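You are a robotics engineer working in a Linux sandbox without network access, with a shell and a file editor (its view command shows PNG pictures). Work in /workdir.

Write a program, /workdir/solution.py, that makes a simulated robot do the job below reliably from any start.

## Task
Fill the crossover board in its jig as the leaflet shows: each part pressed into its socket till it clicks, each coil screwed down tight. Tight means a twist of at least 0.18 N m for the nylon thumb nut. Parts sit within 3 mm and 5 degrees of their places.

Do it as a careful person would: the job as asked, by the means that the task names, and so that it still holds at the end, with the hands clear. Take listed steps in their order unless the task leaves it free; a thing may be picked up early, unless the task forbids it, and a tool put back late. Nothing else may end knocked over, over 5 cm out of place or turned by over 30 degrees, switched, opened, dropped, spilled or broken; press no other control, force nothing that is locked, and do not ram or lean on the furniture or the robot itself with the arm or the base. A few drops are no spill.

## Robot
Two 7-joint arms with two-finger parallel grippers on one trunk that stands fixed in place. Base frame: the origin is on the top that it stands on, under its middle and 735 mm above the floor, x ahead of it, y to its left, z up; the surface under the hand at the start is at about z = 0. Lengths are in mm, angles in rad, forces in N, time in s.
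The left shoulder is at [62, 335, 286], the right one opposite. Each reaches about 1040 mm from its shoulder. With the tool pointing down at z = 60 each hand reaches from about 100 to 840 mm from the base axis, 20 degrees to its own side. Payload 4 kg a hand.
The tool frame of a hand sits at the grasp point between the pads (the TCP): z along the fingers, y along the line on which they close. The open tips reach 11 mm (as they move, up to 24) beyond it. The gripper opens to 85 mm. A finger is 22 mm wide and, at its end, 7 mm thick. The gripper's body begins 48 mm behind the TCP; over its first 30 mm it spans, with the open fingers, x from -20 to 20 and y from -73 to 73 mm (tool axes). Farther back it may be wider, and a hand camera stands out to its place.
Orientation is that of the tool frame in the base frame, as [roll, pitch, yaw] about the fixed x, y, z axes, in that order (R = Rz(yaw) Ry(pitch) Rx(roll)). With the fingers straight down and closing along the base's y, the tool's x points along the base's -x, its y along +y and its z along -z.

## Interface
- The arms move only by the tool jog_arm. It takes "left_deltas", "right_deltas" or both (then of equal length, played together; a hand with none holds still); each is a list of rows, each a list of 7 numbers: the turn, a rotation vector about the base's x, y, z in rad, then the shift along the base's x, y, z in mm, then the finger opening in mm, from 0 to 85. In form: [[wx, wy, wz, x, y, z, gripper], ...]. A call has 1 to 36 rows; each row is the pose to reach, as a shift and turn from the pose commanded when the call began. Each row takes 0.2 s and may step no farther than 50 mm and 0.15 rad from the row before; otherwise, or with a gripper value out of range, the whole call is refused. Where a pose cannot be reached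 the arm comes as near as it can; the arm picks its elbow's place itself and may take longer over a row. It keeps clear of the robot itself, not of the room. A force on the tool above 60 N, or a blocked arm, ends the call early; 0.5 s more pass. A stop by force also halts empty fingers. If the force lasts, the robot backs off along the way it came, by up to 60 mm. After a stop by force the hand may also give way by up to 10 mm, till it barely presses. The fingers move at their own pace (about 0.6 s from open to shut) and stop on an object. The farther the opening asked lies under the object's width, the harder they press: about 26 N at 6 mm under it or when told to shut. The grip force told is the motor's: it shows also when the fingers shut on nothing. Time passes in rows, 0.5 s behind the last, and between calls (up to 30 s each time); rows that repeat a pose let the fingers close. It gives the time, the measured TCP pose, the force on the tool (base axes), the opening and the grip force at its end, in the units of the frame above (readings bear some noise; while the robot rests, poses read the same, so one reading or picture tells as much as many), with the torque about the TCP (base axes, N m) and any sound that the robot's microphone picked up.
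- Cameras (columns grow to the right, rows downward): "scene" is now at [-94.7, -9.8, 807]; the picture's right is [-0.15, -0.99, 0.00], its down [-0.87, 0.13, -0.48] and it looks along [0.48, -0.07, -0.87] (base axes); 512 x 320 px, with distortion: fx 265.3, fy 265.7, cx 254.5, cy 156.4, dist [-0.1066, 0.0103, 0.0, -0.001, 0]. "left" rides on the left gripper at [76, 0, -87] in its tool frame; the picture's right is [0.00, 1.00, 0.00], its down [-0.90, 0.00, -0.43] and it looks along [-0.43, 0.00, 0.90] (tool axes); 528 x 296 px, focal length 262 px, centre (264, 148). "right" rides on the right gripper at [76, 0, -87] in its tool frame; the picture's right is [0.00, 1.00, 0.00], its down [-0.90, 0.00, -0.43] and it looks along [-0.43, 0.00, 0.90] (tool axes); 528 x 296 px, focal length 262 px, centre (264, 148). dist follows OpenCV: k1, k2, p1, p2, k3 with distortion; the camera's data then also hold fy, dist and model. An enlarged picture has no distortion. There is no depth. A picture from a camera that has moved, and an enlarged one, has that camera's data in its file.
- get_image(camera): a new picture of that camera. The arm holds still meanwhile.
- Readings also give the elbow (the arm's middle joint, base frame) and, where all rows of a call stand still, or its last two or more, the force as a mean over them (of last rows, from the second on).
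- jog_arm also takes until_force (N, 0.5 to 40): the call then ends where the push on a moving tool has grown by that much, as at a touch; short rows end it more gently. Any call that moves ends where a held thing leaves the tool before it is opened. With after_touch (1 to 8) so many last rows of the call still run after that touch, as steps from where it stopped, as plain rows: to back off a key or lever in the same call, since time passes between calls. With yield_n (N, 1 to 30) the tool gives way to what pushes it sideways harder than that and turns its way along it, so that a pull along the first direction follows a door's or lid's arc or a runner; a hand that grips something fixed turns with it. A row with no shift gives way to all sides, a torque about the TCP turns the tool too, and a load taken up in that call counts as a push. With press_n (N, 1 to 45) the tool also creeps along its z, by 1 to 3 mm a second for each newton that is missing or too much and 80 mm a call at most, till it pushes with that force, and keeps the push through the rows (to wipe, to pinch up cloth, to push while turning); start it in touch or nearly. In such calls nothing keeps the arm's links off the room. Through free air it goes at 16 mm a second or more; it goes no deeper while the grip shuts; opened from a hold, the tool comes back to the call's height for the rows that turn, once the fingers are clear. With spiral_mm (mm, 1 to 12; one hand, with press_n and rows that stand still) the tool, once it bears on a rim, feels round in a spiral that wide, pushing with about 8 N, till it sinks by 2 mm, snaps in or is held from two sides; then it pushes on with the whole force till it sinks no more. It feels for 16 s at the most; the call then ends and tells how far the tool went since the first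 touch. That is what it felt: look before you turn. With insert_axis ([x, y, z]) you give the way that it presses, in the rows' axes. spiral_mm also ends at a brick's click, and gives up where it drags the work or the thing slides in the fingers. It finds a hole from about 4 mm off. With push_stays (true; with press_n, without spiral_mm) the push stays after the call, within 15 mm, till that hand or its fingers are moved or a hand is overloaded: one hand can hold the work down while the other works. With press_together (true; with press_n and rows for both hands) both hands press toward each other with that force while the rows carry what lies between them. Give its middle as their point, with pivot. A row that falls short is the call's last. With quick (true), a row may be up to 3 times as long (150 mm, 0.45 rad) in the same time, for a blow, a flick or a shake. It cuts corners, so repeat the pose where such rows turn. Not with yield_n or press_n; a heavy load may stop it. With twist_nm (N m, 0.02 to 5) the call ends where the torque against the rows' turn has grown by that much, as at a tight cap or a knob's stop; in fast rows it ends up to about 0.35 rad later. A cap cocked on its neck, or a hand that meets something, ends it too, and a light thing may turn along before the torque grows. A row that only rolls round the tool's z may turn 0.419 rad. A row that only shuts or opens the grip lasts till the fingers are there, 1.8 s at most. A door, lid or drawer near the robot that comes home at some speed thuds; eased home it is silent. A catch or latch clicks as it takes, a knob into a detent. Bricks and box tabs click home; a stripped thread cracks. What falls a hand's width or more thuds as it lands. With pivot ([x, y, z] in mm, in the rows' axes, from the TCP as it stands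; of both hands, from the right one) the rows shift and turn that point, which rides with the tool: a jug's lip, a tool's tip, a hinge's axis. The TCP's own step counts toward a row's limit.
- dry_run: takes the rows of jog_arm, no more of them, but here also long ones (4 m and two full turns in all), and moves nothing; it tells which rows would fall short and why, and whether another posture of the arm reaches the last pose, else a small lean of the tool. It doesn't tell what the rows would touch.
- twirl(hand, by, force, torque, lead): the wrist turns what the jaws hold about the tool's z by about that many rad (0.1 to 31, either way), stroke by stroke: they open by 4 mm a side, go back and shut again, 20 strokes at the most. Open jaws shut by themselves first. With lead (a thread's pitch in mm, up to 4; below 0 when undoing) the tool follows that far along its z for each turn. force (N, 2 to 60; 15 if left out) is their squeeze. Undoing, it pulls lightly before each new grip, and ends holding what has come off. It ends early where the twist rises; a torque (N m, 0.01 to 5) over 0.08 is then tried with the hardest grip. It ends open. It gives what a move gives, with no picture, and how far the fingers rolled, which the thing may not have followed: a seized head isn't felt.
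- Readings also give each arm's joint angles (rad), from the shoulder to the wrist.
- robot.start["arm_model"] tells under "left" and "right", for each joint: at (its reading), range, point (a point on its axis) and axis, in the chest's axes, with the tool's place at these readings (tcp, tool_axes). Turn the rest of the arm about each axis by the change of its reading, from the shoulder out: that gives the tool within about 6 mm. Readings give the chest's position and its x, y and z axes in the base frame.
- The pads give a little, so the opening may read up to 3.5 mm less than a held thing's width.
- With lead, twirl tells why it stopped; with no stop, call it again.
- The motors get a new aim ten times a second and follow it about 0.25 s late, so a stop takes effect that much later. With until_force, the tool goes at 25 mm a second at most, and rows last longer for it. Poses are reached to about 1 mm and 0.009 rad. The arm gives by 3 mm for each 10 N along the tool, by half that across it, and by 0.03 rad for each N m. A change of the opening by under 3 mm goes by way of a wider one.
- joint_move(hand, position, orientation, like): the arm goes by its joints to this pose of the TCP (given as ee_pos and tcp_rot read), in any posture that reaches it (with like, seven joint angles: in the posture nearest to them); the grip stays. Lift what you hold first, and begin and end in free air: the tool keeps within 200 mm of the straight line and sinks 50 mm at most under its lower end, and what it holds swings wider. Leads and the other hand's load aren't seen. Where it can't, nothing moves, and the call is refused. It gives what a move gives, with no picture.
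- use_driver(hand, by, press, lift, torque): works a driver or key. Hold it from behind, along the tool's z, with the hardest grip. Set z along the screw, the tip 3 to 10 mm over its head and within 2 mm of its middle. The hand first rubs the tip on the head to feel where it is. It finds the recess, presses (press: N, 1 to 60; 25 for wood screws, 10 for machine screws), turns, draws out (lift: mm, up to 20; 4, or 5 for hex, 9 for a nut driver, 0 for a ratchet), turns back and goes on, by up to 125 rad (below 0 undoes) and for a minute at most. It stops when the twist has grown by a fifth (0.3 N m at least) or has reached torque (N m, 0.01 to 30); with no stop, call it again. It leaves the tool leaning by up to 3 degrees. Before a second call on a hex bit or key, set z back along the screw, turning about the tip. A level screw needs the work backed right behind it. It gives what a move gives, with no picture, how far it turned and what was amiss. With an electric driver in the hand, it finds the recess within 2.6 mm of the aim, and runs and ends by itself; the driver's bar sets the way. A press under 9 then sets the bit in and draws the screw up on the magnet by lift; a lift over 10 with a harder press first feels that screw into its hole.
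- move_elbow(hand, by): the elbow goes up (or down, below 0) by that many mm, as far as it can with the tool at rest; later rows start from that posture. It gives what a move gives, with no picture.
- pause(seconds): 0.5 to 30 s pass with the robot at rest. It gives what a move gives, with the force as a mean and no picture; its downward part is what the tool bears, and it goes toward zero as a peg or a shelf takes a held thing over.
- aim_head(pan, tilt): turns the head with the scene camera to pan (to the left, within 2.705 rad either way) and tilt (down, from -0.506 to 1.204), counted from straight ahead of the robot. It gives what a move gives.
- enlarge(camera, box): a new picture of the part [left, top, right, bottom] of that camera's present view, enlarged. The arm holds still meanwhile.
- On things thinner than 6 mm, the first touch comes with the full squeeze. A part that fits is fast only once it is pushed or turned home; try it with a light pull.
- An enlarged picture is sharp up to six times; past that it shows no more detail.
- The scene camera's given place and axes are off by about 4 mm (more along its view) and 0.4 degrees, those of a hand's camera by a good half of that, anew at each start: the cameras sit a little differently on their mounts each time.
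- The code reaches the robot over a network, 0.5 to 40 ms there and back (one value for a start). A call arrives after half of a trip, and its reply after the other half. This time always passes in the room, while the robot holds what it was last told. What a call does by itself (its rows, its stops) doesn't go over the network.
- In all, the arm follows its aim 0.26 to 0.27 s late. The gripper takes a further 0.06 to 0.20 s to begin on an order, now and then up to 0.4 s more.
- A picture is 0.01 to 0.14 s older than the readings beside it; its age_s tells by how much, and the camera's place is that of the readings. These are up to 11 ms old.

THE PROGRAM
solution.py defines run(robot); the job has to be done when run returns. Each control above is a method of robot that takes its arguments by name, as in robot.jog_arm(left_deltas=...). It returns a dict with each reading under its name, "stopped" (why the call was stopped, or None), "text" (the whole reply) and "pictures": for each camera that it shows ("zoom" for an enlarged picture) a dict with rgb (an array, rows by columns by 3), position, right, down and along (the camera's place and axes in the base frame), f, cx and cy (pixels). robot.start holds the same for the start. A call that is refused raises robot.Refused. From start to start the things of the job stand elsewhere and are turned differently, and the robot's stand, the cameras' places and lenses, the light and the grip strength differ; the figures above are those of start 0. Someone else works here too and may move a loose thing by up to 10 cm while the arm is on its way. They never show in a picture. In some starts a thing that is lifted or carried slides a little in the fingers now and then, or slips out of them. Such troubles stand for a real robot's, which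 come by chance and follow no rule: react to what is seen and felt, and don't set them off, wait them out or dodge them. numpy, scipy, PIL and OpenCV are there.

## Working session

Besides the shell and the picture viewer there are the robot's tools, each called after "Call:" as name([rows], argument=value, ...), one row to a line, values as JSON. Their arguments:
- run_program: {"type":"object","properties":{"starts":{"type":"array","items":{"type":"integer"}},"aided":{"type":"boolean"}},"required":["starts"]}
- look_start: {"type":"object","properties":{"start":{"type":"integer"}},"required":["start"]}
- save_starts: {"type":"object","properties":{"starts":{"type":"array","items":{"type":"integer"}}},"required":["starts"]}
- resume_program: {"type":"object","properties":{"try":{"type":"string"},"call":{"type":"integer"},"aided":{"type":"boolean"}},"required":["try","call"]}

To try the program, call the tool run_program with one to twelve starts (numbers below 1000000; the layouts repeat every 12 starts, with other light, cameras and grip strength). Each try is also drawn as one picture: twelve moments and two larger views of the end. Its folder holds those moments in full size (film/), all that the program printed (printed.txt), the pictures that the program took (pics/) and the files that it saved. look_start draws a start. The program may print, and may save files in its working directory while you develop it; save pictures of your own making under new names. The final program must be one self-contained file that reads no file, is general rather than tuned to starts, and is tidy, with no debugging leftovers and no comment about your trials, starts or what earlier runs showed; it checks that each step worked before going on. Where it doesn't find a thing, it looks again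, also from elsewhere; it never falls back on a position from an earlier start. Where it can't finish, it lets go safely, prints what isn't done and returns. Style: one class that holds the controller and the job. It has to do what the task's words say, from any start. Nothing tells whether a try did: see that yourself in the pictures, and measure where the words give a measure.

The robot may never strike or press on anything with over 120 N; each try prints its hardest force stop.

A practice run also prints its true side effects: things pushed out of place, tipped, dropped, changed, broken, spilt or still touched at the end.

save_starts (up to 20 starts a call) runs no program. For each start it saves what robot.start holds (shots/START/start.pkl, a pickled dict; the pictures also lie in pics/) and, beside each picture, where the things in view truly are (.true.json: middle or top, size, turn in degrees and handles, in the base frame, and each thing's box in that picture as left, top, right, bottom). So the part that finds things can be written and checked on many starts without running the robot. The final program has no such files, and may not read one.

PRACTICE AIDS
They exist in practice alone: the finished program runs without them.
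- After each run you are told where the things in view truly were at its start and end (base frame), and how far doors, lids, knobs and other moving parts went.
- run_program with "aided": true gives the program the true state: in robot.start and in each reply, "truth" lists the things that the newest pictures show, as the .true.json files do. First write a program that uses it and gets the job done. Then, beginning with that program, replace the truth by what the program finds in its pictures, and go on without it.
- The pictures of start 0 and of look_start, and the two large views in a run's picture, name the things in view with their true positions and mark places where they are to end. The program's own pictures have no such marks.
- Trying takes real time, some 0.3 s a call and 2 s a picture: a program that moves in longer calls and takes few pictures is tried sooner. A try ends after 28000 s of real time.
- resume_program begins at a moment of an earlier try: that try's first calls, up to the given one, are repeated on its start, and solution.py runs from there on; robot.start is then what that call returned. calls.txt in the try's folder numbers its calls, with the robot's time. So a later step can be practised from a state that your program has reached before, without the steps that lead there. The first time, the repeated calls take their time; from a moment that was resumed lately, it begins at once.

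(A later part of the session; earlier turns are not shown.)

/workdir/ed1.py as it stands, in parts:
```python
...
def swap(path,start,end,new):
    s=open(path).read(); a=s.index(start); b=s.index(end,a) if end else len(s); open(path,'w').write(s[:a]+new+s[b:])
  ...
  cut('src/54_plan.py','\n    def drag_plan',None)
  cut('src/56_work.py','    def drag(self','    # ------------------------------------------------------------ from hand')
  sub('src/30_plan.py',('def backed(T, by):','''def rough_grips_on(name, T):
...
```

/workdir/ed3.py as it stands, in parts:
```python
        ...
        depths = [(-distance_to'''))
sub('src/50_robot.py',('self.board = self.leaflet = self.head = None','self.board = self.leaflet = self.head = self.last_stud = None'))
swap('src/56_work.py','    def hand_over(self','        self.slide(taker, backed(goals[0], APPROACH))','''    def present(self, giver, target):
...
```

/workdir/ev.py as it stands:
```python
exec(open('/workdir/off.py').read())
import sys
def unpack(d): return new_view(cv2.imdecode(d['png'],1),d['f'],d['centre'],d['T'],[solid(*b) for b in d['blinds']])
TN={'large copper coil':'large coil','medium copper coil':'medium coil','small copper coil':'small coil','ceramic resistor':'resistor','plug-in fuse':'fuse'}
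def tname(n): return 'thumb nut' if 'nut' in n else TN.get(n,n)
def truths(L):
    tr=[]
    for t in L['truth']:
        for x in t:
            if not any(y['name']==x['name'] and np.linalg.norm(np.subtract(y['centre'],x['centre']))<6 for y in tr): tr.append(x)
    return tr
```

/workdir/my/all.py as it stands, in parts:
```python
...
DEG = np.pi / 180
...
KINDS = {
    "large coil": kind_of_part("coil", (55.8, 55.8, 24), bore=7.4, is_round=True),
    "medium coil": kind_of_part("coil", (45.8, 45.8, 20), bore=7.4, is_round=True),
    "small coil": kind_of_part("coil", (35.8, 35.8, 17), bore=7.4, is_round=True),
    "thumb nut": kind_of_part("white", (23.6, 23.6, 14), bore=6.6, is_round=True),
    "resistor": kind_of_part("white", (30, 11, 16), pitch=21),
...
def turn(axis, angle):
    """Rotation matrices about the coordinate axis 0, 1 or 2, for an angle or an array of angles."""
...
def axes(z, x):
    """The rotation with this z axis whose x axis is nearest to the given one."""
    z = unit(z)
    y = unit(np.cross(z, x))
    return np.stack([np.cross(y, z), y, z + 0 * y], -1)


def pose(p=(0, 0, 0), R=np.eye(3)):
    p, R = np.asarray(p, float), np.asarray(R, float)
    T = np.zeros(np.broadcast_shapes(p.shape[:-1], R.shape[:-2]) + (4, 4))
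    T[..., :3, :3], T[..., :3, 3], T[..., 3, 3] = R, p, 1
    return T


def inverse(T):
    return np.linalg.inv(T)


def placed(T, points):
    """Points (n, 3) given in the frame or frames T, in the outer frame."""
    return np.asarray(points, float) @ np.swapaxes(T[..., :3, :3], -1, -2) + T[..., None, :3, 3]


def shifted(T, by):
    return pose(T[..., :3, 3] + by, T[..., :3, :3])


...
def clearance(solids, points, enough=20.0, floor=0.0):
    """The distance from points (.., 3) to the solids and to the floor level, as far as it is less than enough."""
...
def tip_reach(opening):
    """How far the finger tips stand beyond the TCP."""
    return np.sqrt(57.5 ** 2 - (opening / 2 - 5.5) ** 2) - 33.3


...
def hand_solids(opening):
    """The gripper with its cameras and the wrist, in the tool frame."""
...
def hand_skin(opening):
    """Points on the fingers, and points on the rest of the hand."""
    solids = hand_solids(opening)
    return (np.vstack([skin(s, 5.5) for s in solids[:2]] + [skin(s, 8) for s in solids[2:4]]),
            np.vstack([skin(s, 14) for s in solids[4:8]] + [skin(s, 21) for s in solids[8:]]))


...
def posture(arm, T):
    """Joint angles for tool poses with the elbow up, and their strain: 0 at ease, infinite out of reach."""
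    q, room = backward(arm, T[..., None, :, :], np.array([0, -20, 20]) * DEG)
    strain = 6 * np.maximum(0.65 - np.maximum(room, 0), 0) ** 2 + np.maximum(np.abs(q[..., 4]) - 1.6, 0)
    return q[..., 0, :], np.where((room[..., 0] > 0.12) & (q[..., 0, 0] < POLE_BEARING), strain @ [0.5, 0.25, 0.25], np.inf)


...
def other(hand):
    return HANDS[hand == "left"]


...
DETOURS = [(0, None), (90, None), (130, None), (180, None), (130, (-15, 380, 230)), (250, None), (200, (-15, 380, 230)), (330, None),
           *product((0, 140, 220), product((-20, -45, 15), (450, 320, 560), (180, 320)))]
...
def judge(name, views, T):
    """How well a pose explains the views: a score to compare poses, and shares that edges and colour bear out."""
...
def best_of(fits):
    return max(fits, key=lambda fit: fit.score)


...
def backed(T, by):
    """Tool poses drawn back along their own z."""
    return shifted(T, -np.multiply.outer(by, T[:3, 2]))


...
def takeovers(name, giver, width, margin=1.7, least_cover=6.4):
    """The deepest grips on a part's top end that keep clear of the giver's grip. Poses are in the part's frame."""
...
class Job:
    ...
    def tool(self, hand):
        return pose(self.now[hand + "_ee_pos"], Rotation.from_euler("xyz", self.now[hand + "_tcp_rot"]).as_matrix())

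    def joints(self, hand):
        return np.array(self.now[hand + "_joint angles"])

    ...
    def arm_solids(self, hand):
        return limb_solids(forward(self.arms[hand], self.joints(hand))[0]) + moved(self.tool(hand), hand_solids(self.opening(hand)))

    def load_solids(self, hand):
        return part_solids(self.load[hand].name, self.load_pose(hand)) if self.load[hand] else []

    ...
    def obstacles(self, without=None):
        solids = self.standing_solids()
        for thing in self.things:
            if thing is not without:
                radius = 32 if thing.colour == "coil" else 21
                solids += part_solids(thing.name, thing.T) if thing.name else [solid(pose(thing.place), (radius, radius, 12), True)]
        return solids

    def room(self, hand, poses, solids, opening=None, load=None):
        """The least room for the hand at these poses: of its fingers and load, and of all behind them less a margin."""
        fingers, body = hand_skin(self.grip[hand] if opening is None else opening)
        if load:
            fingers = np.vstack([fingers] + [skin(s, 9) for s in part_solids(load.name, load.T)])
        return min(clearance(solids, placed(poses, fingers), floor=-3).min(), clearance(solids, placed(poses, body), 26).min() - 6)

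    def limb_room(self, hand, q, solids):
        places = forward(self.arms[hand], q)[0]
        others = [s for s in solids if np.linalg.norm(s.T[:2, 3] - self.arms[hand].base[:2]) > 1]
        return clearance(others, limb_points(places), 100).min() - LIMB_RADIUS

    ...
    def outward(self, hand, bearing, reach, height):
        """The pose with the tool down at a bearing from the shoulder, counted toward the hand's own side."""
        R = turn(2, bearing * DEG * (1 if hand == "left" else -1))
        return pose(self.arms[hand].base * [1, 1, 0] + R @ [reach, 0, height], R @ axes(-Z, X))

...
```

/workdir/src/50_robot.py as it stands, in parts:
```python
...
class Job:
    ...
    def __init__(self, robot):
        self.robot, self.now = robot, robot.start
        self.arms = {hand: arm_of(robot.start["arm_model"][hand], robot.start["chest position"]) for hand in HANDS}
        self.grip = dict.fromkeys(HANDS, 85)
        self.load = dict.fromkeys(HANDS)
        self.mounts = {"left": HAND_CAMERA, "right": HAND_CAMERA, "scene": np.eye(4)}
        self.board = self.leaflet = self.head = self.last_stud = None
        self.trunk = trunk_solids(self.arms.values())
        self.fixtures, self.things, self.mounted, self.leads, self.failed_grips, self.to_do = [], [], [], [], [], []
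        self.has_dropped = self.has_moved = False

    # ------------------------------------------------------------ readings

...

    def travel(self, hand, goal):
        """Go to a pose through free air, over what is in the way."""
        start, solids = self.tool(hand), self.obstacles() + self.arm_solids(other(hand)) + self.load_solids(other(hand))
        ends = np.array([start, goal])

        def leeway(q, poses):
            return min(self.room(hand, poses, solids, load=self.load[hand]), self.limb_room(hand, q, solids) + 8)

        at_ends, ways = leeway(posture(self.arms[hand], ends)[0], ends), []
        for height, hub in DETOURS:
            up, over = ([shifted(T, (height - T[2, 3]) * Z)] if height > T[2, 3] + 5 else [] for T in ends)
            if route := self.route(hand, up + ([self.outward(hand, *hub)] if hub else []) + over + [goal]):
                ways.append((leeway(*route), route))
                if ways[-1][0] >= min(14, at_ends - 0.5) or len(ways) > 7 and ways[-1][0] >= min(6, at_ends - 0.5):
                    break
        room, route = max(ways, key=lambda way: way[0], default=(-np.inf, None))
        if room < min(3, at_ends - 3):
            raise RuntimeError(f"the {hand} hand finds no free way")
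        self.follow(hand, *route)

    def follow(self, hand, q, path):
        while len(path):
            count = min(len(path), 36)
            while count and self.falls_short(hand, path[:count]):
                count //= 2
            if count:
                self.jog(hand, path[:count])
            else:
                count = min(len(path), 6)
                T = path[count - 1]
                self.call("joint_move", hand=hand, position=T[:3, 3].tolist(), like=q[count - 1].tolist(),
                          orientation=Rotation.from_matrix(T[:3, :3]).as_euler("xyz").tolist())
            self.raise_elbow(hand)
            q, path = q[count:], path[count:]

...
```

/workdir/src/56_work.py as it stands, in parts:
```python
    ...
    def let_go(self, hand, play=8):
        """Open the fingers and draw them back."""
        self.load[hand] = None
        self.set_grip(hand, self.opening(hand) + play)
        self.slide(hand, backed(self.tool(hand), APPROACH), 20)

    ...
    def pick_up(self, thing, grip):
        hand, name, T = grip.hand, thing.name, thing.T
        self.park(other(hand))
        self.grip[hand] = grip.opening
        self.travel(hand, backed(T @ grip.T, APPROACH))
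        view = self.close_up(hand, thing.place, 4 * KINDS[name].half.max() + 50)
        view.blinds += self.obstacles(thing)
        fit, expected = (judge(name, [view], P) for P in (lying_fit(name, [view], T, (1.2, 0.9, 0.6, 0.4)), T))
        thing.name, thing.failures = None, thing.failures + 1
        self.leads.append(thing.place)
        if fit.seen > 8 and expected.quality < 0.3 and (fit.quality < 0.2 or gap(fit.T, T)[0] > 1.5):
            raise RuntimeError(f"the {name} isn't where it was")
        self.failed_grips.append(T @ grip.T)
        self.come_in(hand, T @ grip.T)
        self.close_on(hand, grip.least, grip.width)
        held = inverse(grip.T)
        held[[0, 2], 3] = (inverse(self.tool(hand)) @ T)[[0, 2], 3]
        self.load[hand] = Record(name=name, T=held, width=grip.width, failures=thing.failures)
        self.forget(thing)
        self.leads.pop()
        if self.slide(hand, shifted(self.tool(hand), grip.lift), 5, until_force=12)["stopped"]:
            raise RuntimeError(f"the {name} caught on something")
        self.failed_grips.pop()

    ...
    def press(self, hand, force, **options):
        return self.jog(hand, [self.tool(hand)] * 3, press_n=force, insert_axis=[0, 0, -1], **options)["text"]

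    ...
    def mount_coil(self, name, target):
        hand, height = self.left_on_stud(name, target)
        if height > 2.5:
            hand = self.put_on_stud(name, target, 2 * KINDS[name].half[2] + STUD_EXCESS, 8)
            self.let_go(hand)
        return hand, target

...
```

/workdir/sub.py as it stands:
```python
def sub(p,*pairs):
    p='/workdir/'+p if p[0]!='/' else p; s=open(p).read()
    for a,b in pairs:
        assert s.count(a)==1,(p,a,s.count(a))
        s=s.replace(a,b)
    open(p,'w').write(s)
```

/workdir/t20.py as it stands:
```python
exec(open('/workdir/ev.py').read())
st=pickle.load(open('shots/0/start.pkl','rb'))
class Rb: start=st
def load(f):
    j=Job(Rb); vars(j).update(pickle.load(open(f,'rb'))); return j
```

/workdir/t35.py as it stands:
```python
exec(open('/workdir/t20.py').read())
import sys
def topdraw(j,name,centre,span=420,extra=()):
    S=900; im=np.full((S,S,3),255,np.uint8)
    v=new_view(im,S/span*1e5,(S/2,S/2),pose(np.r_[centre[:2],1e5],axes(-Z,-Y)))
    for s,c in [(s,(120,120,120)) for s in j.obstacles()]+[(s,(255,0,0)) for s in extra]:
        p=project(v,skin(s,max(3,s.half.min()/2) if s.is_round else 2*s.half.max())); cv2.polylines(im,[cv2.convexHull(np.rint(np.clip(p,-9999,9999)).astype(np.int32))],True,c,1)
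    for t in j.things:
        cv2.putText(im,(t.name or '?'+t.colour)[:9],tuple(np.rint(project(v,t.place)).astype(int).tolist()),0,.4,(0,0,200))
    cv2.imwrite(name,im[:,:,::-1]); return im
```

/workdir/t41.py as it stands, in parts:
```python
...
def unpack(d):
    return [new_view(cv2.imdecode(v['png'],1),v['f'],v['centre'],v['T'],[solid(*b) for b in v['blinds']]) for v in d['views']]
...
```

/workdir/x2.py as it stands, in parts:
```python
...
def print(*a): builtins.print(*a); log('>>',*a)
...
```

```bash
cd /workdir; cat > t45.py <<'E'
exec(open('/workdir/t35.py').read())
self=j=load(sys.argv[1]); hand,goal=j.args
start, solids = self.tool(hand), self.obstacles() + self.arm_solids(other(hand)) + self.load_solids(other(hand))
print(start.round(2),goal.round(2),self.joints(hand),posture(self.arms[hand],np.array([start,goal])),self.tool(other(hand))[:3,3])
ends=np.array([start,goal])
for T in ends: print('end',self.room(hand,T[None],solids),self.limb_room(hand,posture(self.arms[hand],T[None])[0],solids)+8)
for h in (90,130,180,250,330): 
    T=shifted(goal,(h-goal[2,3])*Z); print(h,posture(self.arms[hand],T),self.room(hand,T[None],solids))
for height, hub in DETOURS[:20]:
    up, over = ([shifted(T, (height - T[2, 3]) * Z)] if height > T[2, 3] + 5 else [] for T in ends)
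    route = self.route(hand, up + ([self.outward(hand, *hub)] if hub else []) + over + [goal])
    if route:
        q,P=route; r=[self.room(hand,p[None],solids) for p in P]; l=[self.limb_room(hand,a[None],solids)+8 for a in q]
        print(height,hub,len(P),'room',round(min(r),1),np.argmin(r),P[np.argmin(r),:3,3].round(),'limb',round(min(l),1),np.argmin(l))
    else: print(height,hub,None)
E
OMP_NUM_THREADS=1 python t45.py runs/025_start52/way0291.pkl
```

```text
[[   0.41   -0.91   -0.    223.7 ]
 [  -0.91   -0.41    0.   -694.3 ]
 [  -0.      0.     -1.    297.4 ]
 [   0.      0.      0.      1.  ]] [[ -0.85   0.5    0.18  10.73]
 [  0.49   0.87  -0.1  197.57]
 [ -0.21   0.    -0.98  79.84]
 [  0.     0.     0.     1.  ]] [-0.7   0.25  0.58  1.64 -0.14  1.3   0.15] (array([[-1.15,  0.24, -0.  ,  1.62,  0.  ,  1.29,  0.  ],
       [ 1.75,  0.84, -0.  ,  1.35,  0.18,  1.09,  0.77]]), array([0., 0.])) [222.7 695.6 301.7]
end 20.0 54.0
end 7.814770590071774 43.336462647674395
90 (array([ 1.75,  0.83, -0.  ,  1.34,  0.18,  1.11,  0.78]), array(0.)) 7.814770590071774
130 (array([ 1.75,  0.78, -0.  ,  1.3 ,  0.17,  1.2 ,  0.79]), array(0.)) 7.814770590071774
180 (array([ 1.75,  0.72, -0.  ,  1.23,  0.16,  1.32,  0.81]), array(0.)) -5.459044344198091
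250 (array([1.75, 0.67, 0.  , 1.1 , 0.16, 1.51, 0.84]), array(0.11)) 9.490601831944133
330 (array([ 1.75,  0.65, -0.  ,  0.88,  0.16,  1.75,  0.88]), array(0.8)) 20.0
0 None 35 room -25.4 31 [127. 189. 100.] limb 8.6 31
90 None 35 room -32.1 31 [118. 191. 108.] limb 9.9 31
130 None 36 room -34.4 31 [117. 190. 145.] limb 17.7 31
180 None 37 room -29.9 31 [108. 191. 190.] limb 27.3 30
130 (-15, 380, 230) 35 room -24.6 31 [ 78. 188. 142.] limb 31.5 30
250 None 38 room -19.2 30 [120. 188. 255.] limb 39.9 29
200 (-15, 380, 230) 37 room -16.0 31 [ 85. 186. 205.] limb 43.3 36
330 None 41 room -18.0 37 [ 10. 215. 198.] limb 43.3 40
0 (-20, 450, 180) 36 room -22.8 33 [ 84. 192.  92.] limb 15.5 32
0 (-20, 450, 320) 35 room -30.2 31 [120. 191. 120.] limb 13.7 31
0 (-20, 320, 180) 34 room -14.1 31 [ 84. 181.  96.] limb 27.8 31
0 (-20, 320, 320) 33 room -22.1 30 [ 83. 186. 113.] limb 28.7 30
0 (-20, 560, 180) 38 room -33.7 34 [120. 202.  95.] limb -0.9 34
0 (-20, 560, 320) 39 room -41.7 35 [117. 209. 113.] limb -4.1 35
0 (-45, 450, 180) 37 room -26.9 33 [100. 185. 102.] limb 22.0 33
0 (-45, 450, 320) 36 room -37.3 32 [101. 191. 130.] limb 21.4 32
0 (-45, 320, 180) 34 room -11.9 30 [100. 164. 109.] limb 38.0 31
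0 (-45, 320, 320) 33 room -18.6 30 [ 72. 182. 122.] limb 39.5 30
0 (-45, 560, 180) 40 room -46.8 36 [100. 205.  98.] limb 1.5 35
0 (-45, 560, 320) 40 room -52.4 36 [ 99. 213. 121.] limb -4.1 35
```

```bash
cd /workdir; cat > ed6.py <<'E'
from ed1 import *
swap('src/50_robot.py','    def travel(self, hand, goal):','    def follow(self','''    def detours(self, hand, ends):
        """Lists of stations between two poses: first the plain ways, then ways by chance points near both ends."""
        for height, hub in DETOURS:
            up, over = ([shifted(T, (height - T[2, 3]) * Z)] if height > T[2, 3] + 5 else [] for T in ends)
            yield up + ([self.outward(hand, *hub)] if hub else []) + over
        for _ in range(400):
            yield list(shifted(ends, self.chance.uniform((-1, -1, 0), 1, (2, 3)) * self.chance.uniform(60, 260, (2, 1))))

    def travel(self, hand, goal):
        """Go to a pose through free air, over what is in the way."""
        ends, solids = np.array([self.tool(hand), goal]), self.obstacles() + self.arm_solids(other(hand)) + self.load_solids(other(hand))

        def leeway(q, poses):
            return min(self.room(hand, poses, solids, load=self.load[hand]), self.limb_room(hand, q, solids) + 8)

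        at_ends, room, way = leeway(posture(self.arms[hand], ends)[0], ends), -np.inf, None
        for k, stations in enumerate(self.detours(hand, ends)):
            if (route := self.route(hand, stations + [goal])) and (found := leeway(*route)) > room:
                room, way = found, route
            if room >= min(14 if k < 8 else 6 if k < 200 else 3, at_ends - 0.5):
                break
        if room < min(3, at_ends - 3):
            raise RuntimeError(f"the {hand} hand finds no free way")
        self.follow(hand, *way)

''')
sub('src/50_robot.py',('        self.has_dropped = self.has_moved = False\n','        self.has_dropped = self.has_moved = False\n        self.chance = np.random.default_rng(0)\n'))
sub('src/56_work.py',('''        self.failed_grips.append(T @ grip.T)
        self.come_in''','''        self.come_in'''),('''        self.grip[hand] = grip.opening
''','''        self.grip[hand] = grip.opening
        self.failed_grips.append(T @ grip.T)
'''),('''                self.let_go(hand)
                return hand, part''','''                self.press(hand, 16)
                self.let_go(hand)
                return hand, part'''))
E
python ed6.py; cat > t46.py <<'E'
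exec(open('/workdir/t35.py').read())
for f in sys.argv[1:]:
  for seed in range(3):
    j=load(f); hand,goal=j.args; j.chance=np.random.default_rng(seed); n=[0]
    r0=j.route
    def route(*a): n[0]+=1; return r0(*a)
    j.route=route
    def follow(h,q,P):
        S=j.obstacles()+j.arm_solids(other(h)); print(f,'ok',n,len(P),round(j.room(h,P,S,load=j.load[h]),1),round(j.limb_room(h,q,S)),'zmin',P[:,2,3].min().round(),round(time.time()-t,1))
    j.follow=follow; t=time.time()
    try: j.travel(hand,goal)
    except RuntimeError as e: print(f,e,time.time()-t); break
E
ls runs/*/way*.pkl; OMP_NUM_THREADS=1 python t46.py runs/025_start52/way0291.pkl $(ls runs/015*/way*.pkl runs/022*/way*.pkl 2>/dev/null)
```

```text
runs/015_start25/way2097.pkl
runs/015_start27/way0138.pkl
runs/015_start32/way1791.pkl
runs/015_start32/way1809.pkl
runs/025_start52/way0291.pkl
runs/025_start52/way0291.pkl ok [76] 38 7.8 35 zmin 80.0 2.3
runs/025_start52/way0291.pkl ok [64] 44 7.8 35 zmin 80.0 2.1
runs/025_start52/way0291.pkl ok [73] 41 7.8 35 zmin 80.0 2.3
runs/015_start25/way2097.pkl the right hand finds no free way 0.5364699363708496
runs/015_start27/way0138.pkl ok [84] 36 18.7 46 zmin 141.0 0.5
runs/015_start27/way0138.pkl ok [384] 35 3.4 46 zmin 132.0 0.8
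runs/015_start27/way0138.pkl ok [181] 35 10.8 46 zmin 135.0 0.5
runs/015_start32/way1791.pkl the right hand finds no free way 0.453568696975708
runs/015_start32/way1809.pkl the right hand finds no free way 0.4438607692718506
```

```bash
cd /workdir; cat > t47.py <<'E'
exec(open('/workdir/t20.py').read())
from multiprocessing import Pool
def one(f):
    d=pickle.load(open(f,'rb')); n=d['name']
    if not KINDS[n].pitch: return None
    V=[unpack(v) for v in d['views']]; T=d['T']; a=judge(n,V,T)
    angles=range(0,180,10) if KINDS[n].is_round else (0,)
    b=best_of(judge(n,V,T@pose(R=turn(0,np.pi)@turn(2,x*DEG))) for x in angles)
    return n,len(V),round(b.score-a.score,1),round(a.pins,2),round(b.pins,2),f[5:]
if __name__=='__main__':
    R=[r for r in Pool(2).map(one,sorted(glob.glob('runs/02[25]_start*/d*_held.pkl'))) if r]
    for n in KINDS:
        for k in (2,3):
            r=sorted([x for x in R if x[0]==n and x[1]==k],key=lambda x:-x[2])
            if r: print(n,k,len(r),'median',r[len(r)//2][2:5],'top',[x[2:] if x[2]>0 else x[2:5] for x in r[:4]])
E
OMP_NUM_THREADS=1 python t47.py | sed 's/np.float64//g; s/[()]//g'
```

```text
resistor 2 70 median -2.7, 0.0, 0.24 top [2.6, 0.0, 0.46, '022_start47/d1284.8_held.pkl', 1.9, 0.0, 0.43, '025_start60/d1159.8_held.pkl', 1.6, 0.0, 0.42, '025_start56/d1113.0_held.pkl', 1.2, 0.0, 0.4, '022_start43/d1132.2_held.pkl']
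resistor 3 71 median -10.9, 0.89, 0.52 top [1.3, 0.0, 0.4, '022_start41/d1166.1_held.pkl', -0.7, 0.0, 0.32, -0.8, 0.92, 0.36, -1.4, 0.0, 0.29]
red capacitor 2 47 median -3.3, 0.77, 0.5 top [2.9, 0.0, 0.47, '025_start62/d1316.0_held.pkl', 1.7, 0.0, 0.42, '022_start47/d1738.8_held.pkl', 1.7, 0.0, 0.42, '022_start50/d1105.5_held.pkl', 1.4, 0.0, 0.41, '025_start56/d1296.2_held.pkl']
red capacitor 3 48 median -12.7, 0.89, 0.37 top [2.4, 0.0, 0.48, '022_start47/d1798.8_held.pkl', 0.5, 0.95, 0.51, '025_start62/d1331.2_held.pkl', -0.5, 0.0, 0.32, -0.6, 0.92, 0.45]
yellow capacitor 2 51 median -6.6, 0.67, 0.11 top [-1.6, 0.0, 0.28, -2.3, 0.0, 0.25, -2.4, 0.0, 0.25, -2.6, 0.0, 0.24]
yellow capacitor 3 47 median -12.5, 0.86, 0.32 top [-1.4, 0.0, 0.29, -1.6, 0.93, 0.31, -2.4, 0.9, 0.3, -2.9, 0.0, 0.23]
blue capacitor 2 46 median -2.5, 0.74, 0.53 top [10.6, 0.04, 0.88, '025_start60/d1631.3_held.pkl', 2.7, 0.43, 0.66, '025_start62/d1821.9_held.pkl', 1.6, 0.45, 0.58, '022_start50/d1522.2_held.pkl', 1.6, 0.47, 0.61, '025_start62/d1720.8_held.pkl']
blue capacitor 3 50 median -11.5, 0.92, 0.54 top [9.1, 0.24, 0.9, '025_start60/d1647.6_held.pkl', -7.6, 0.76, 0.53, -8.3, 0.77, 0.5, -9.2, 0.93, 0.66]
fuse 2 22 median -6.2, 0.9, 0.38 top [-1.2, 0.95, 0.4, -1.5, 0.89, 0.38, -3.0, 0.94, 0.32, -3.8, 0.96, 0.29]
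fuse 3 22 median -12.4, 0.91, 0.44 top [-6.2, 0.93, 0.42, -6.7, 0.91, 0.36, -7.7, 0.92, 0.37, -8.0, 0.94, 0.48]
grey terminal block 2 50 median -6.2, 0.0, 0.33 top [1.1, 0.0, 0.58, '025_start57/d2131.2_held.pkl', -1.1, 0.0, 0.44, -1.5, 0.0, 0.41, -1.7, 0.68, 0.54]
grey terminal block 3 52 median -11.2, 0.93, 0.35 top [-3.6, 0.9, 0.42, -3.8, 0.93, 0.42, -4.0, 0.91, 0.39, -4.5, 0.94, 0.27]
green terminal block 2 23 median -6.2, 0.68, 0.42 top [-2.4, 0.0, 0.5, -3.7, 0.0, 0.46, -3.8, 0.0, 0.38, -3.9, 0.0, 0.37]
green terminal block 3 23 median -14.6, 0.92, 0.61 top [-3.2, 0.91, 0.46, -3.7, 0.91, 0.23, -5.0, 0.94, 0.33, -5.9, 0.92, 0.18]
```

```bash
cd /workdir; for s in 55 57 59 62; do grep -B7 "handed over" runs/025_start$s/log.txt | grep -v "^    in\|install" | cut -c1-200; echo; done; grep -B4 -A12 "pick fuse" runs/025_start63/log.txt | cut -c1-200 | head -24; grep -A9 "pick blue.* \[58" runs/025_start61/log.txt | cut -c1-200
```

```text
  1660 examine grey [ 103. -261.   10.] [0] []
  1672 examine coil [  73. -258.   20.] [0] []
  1672 #895 pick yellow capacitor left [  95. -222.    9.] c2.7 tilt12 play5 X grip[-0.   17.43  9.84] z[ 0.   -0.98 -0.21]
    closed left 32.0 31.9 40.2 [-0.3, -0.6, 0.4]
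    held yellow capacitor q0.77 s49 c0.93 w63 2 vs prior (tool) [-1.07  0.03  1.04] [-0.04  1.87 -0.13] ERR[-0.93  0.43 -0.97]
>> Trouble at 1720 s: the yellow capacitor can't be handed over.

    stands_out -0.3385361980297539 ERR[ 0.13 -0.03 -0.18]
1444 #782 real2305 INSTALL yellow capacitor [ 265. -182.   35.]
  1444 #782 pick yellow capacitor right [  96. -273.    9.] c1.7 tilt48 play5 X grip[  0.    20.73 -20.79] z[ 0.   -0.67  0.74]
    closed right 32.0 32.0 24.1 [-0.5, 0.4, -0.1]
    held yellow capacitor q0.29 s33 c0.91 w115 2 vs prior (tool) [5.19 0.16 4.3 ] [ 0.59 29.51  0.13] ERR[0.73 2.22 0.44]
>> Trouble at 1486 s: the yellow capacitor can't be handed over.

1967 #1074 real3516 INSTALL grey terminal block [ 267. -330.   29.]
  1976 examine grey [109. 185.  10.] [0] ['grey terminal block q0.58 s69 c0.81 w119 [108.  185.6   7. ] up[-0.  1. -0.]']
  1976 #1083 pick grey terminal block right [108. 186.   7.] c5.4 tilt12 play5 X grip[  0.    20.14 -11.06] z[ 0.   -0.98 -0.21]
    closed right 21.0 20.7 35.7 [-1.0, 1.1, -0.9]
    held grey terminal block q0.44 s33 c0.02 w75 2 vs prior (tool) [-0.98  0.13 -0.09] [0.2  1.89 0.06] ERR[-0.03 -0.59 -0.66]
>> Trouble at 2025 s: the grey terminal block can't be handed over.

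    stands_out -0.8751876616068799 ERR[-0.11  0.24 -0.28]
1438 #748 real2291 INSTALL yellow capacitor [315. -82.  35.]
  1438 #748 pick yellow capacitor right [ 434. -271.   13.] c1.8 tilt0 play5 X grip[ 0.   11.72  1.16] z[-0.   -0.94 -0.35]
    closed right 32.0 32.0 36.0 [-0.4, -1.0, 1.0]
    held yellow capacitor q0.65 s50 c0.77 w76 2 vs prior (tool) [0.96 0.04 0.79] [ 0.15 -3.45  0.2 ] ERR[-0.28  0.39  0.24]
>> Trouble at 1477 s: the yellow capacitor can't be handed over.

    2006 #958 jog_arm left {'press_n': 16, 'insert_axis': [0, 0, -1]} F[-1.4, 2.0, 8.5] p[265.9, -285.3, 65.0] op19.6 ['heard: snap']
    stands_out 0.9181385674743581 ERR[-0.18  0.97 -0.18]
2010 #962 real3703 INSTALL fuse [ 217. -148.   29.]
  2026 examine orange [ 445. -541.   10.] [0] ['fuse q0.63 s62 c0.76 w98 [ 447.3 -544.3    4.5] up[ 0.  1. -0.]']
  2026 #972 pick fuse right [ 447. -544.    5.] c2.3 tilt30 play5 Z grip[-12.57  23.09  -5.19] z[ 0.49 -0.87  0.1 ]
    in right d[-0.72 -0.31 -0.4 ] r[-0.16 -0.08  0.07]
    closed right 24.893219 16.0 21.7 [-0.7, -1.0, 1.8]
  2045 set_aside right fuse
    2064 #988 jog_arm right {'until_force': 4} F[-0.3, -0.3, 2.1] p[329.2, 82.9, 28.9] op16.0 ["stopped in row 16 (right hand): the force on the tool changed by as much as was asked; the commanded pos
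    at [330.13  69.89   4.5 ]
  2082 examine orange [330.  70.   4.] [0] ['fuse q0.69 s62 c0.95 w89 [334.4  68.6   4.5] up[-0.  1.  0.]']
  2082 #1000 pick fuse right [334.  69.   5.] c3.4 tilt0 play5 X grip[  0.    20.92 -13.5 ] z[-0. -1. -0.]
    in right d[ 0.5  -0.6   0.23] r[-0.09  0.29 -0.41]
    closed right 20.0 19.8 18.6 [-0.1, -0.9, -0.5]
    held fuse q0.66 s38 c0.99 w59 2 vs prior (tool) [ 0.79  0.03 -0.63] [0.05 2.38 0.03] ERR[-0.34 -1.47  0.45]
    in left d[0.07 0.12 0.08] r[-0.47  0.3  -0.05]
    closed left 9.0 9.1 21.7 [0.8, 0.0, 0.0]
    held fuse q0.59 s47 c0.84 w79 3 vs prior (tool) [-0.   -0.15 -1.13] [ 0.45 -1.28  0.09] ERR[-0.14  0.42  0.91]
    slid False d[-1.11 -0.01  1.29] r[ 0.01 -1.11 -0.01] own-vs-all d[ 0.66  0.01 -1.04] r[-0.    0.41  0.01]
    2160 #1047 jog_arm left {'until_force': 4} F[-0.1, -1.2, -0.2] p[216.7, -148.5, 55.9] op9.1 ["stopped in row 9 (left hand): the force on the tool changed by as much as was asked; the commanded pos
    height d[-0.63  0.59  4.76] r[-0.16 -0.22  0.12] [-0.1, -1.2, -0.2]
    height d[-0.63  0.59  4.76] r[-0.16 -0.22  0.12] [-0.1, -1.2, -0.2]
    2161 #1048 jog_arm left {'press_n': 16, 'insert_axis': [0, 0, -1]} F[-2.7, 3.3, 12.6] p[216.9, -148.3, 51.3] op8.9 ['heard: snap']
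    stands_out -1.2600700221123233 ERR[-0.06  1.01 -0.22]
  2000 #1133 pick blue capacitor left [585.  53.  10.] c3.3 tilt15 play5 Z grip[ 0.15 20.57 -7.41] z[-0.01 -0.96  0.26]
    in left d[0.27 0.6  0.65] r[ 0.1  -0.06 -0.  ]
    closed left 41.53865 41.0 43.0 [0.2, 1.2, 0.7]
  2041 set_aside left blue capacitor
    2055 #1147 jog_arm left {'until_force': 4} F[0.2, -0.4, 0.4] p[406.2, 63.2, 30.4] op41.0 ["stopped in row 16 (left hand): the force on the tool changed by as much as was asked; the commanded pose 
    at [410.09  69.83  10.  ]
  2063 examine blue [410.  70.  10.] [0] ['blue capacitor q0.68 s97 c0.90 w142 [409.5  69.9  10. ] up[ 0.1 -1.  -0. ]']
  2063 #1157 pick blue capacitor left [410.  70.  10.] c2.3 tilt12 play5 X grip[  2.25 -16.96  -6.9 ] z[-0.13  0.97  0.22]
    in left d[-0.76  0.04 -0.67] r[ 0.32 -0.09 -0.02]
    closed left 20.0 20.1 42.7 [0.2, 0.2, -0.1]
```

```bash
cd /workdir; cat > t48.py <<'E'
exec(open('/workdir/t20.py').read())
def parts(giver,width,taker,thickness):
    tests = ((giver, width, taker, thickness), (giver, width, backed(taker, [0, 10, 25, 55]), thickness + 8),(taker, thickness, backed(giver, [0, 10, 25, 55]), width + 9))
    return [[round(float(clearance(hand_solids(round(so)), placed(inverse(s) @ m, hand_skin(round(o))[p]), 30, -np.inf).min()),1) for s,so,m,o in tests] for p in (0,1)]
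for s,t,w in ((55,1720,32),(59,2025,21),(62,1477,32)):
    f=sorted(glob.glob(f'runs/025_start{s}/d*_held.pkl'),key=lambda f:abs(float(f.split('/d')[1][:6])-t))[0]; d=pickle.load(open(f,'rb')); n=d['name']; th,h=2*KINDS[n].half[1:]
    for T in (d['prior'],d['T']):
        g=inverse(T)@d['tool']; print(s,n,[round(25/o.cost,1) for o in takeovers(n,g,w)],[round(25/o.cost,1) for o in takeovers(n,g,w,1.2,4.5)],[round(25/o.cost,1) for o in takeovers(n,g,w,1.0,5.5)])
        for roll in (0,np.pi): print('   ',[parts(g,w,pose((h/2-c+tip_reach(th))*Z,turn(2,roll)@axes(-Z,X)),th) for c in (6.5,10)])
E
OMP_NUM_THREADS=1 python t48.py
```

```text
55 yellow capacitor [np.float64(7.4), np.float64(7.4)] [np.float64(8.5), np.float64(8.5)] [np.float64(9.1), np.float64(9.1)]
    [[[5.0, 5.0, 9.5], [11.1, 9.3, 13.2]], [[5.0, 5.0, 9.5], [8.1, 7.3, 12.1]]]
    [[[5.0, 5.0, 9.5], [11.1, 9.3, 13.2]], [[5.0, 5.0, 9.5], [8.1, 7.3, 12.1]]]
55 yellow capacitor [] [] []
    [[[5.0, 5.0, 9.5], [8.6, 4.7, 12.4]], [[5.0, 5.0, 9.5], [5.9, 4.9, 10.7]]]
    [[[5.0, 5.0, 9.5], [8.6, 4.7, 12.4]], [[5.0, 5.0, 9.5], [5.9, 4.9, 10.7]]]
59 grey terminal block [] [np.float64(6.9), np.float64(6.9)] [np.float64(7.5), np.float64(7.5)]
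    [[[2.7, 2.1, 4.9], [14.0, 12.1, 14.7]], [[-0.5, -0.5, 4.0], [14.7, 11.6, 14.1]]]
    [[[2.7, 2.1, 4.9], [14.0, 12.1, 14.7]], [[-0.5, -0.5, 4.0], [14.7, 11.6, 14.1]]]
59 grey terminal block [] [] []
    [[[1.2, 0.5, 4.1], [11.3, 7.8, 13.6]], [[-0.7, -0.7, 3.8], [12.1, 8.4, 12.8]]]
    [[[1.2, 0.5, 4.1], [11.3, 7.8, 13.6]], [[-0.7, -0.7, 3.8], [12.1, 8.4, 12.8]]]
62 yellow capacitor [np.float64(8.0), np.float64(8.0)] [np.float64(8.5), np.float64(8.5)] [np.float64(8.5), np.float64(8.5)]
    [[[5.0, 5.0, 9.5], [11.4, 10.3, 11.4]], [[5.0, 5.0, 9.5], [8.2, 7.1, 10.3]]]
    [[[5.0, 5.0, 9.5], [11.4, 10.3, 11.4]], [[5.0, 5.0, 9.5], [8.2, 7.1, 10.3]]]
62 yellow capacitor [] [] []
    [[[4.9, 4.9, 9.4], [7.2, 5.8, 7.0]], [[4.9, 4.9, 9.4], [4.2, 2.7, 5.2]]]
    [[[4.9, 4.9, 9.4], [7.2, 5.8, 7.0]], [[4.9, 4.9, 9.4], [4.2, 2.7, 5.2]]]
```

```bash
cd /workdir && wc -l src/*.py
```

```text
    86 src/00_head.py
   182 src/10_geometry.py
    96 src/15_arm.py
   238 src/20_fit.py
   149 src/25_colour.py
   128 src/27_scene.py
   125 src/28_parts.py
   149 src/30_plan.py
   264 src/50_robot.py
   147 src/52_find.py
   130 src/54_plan.py
   264 src/56_work.py
   109 src/58_job.py
  2067 total
```

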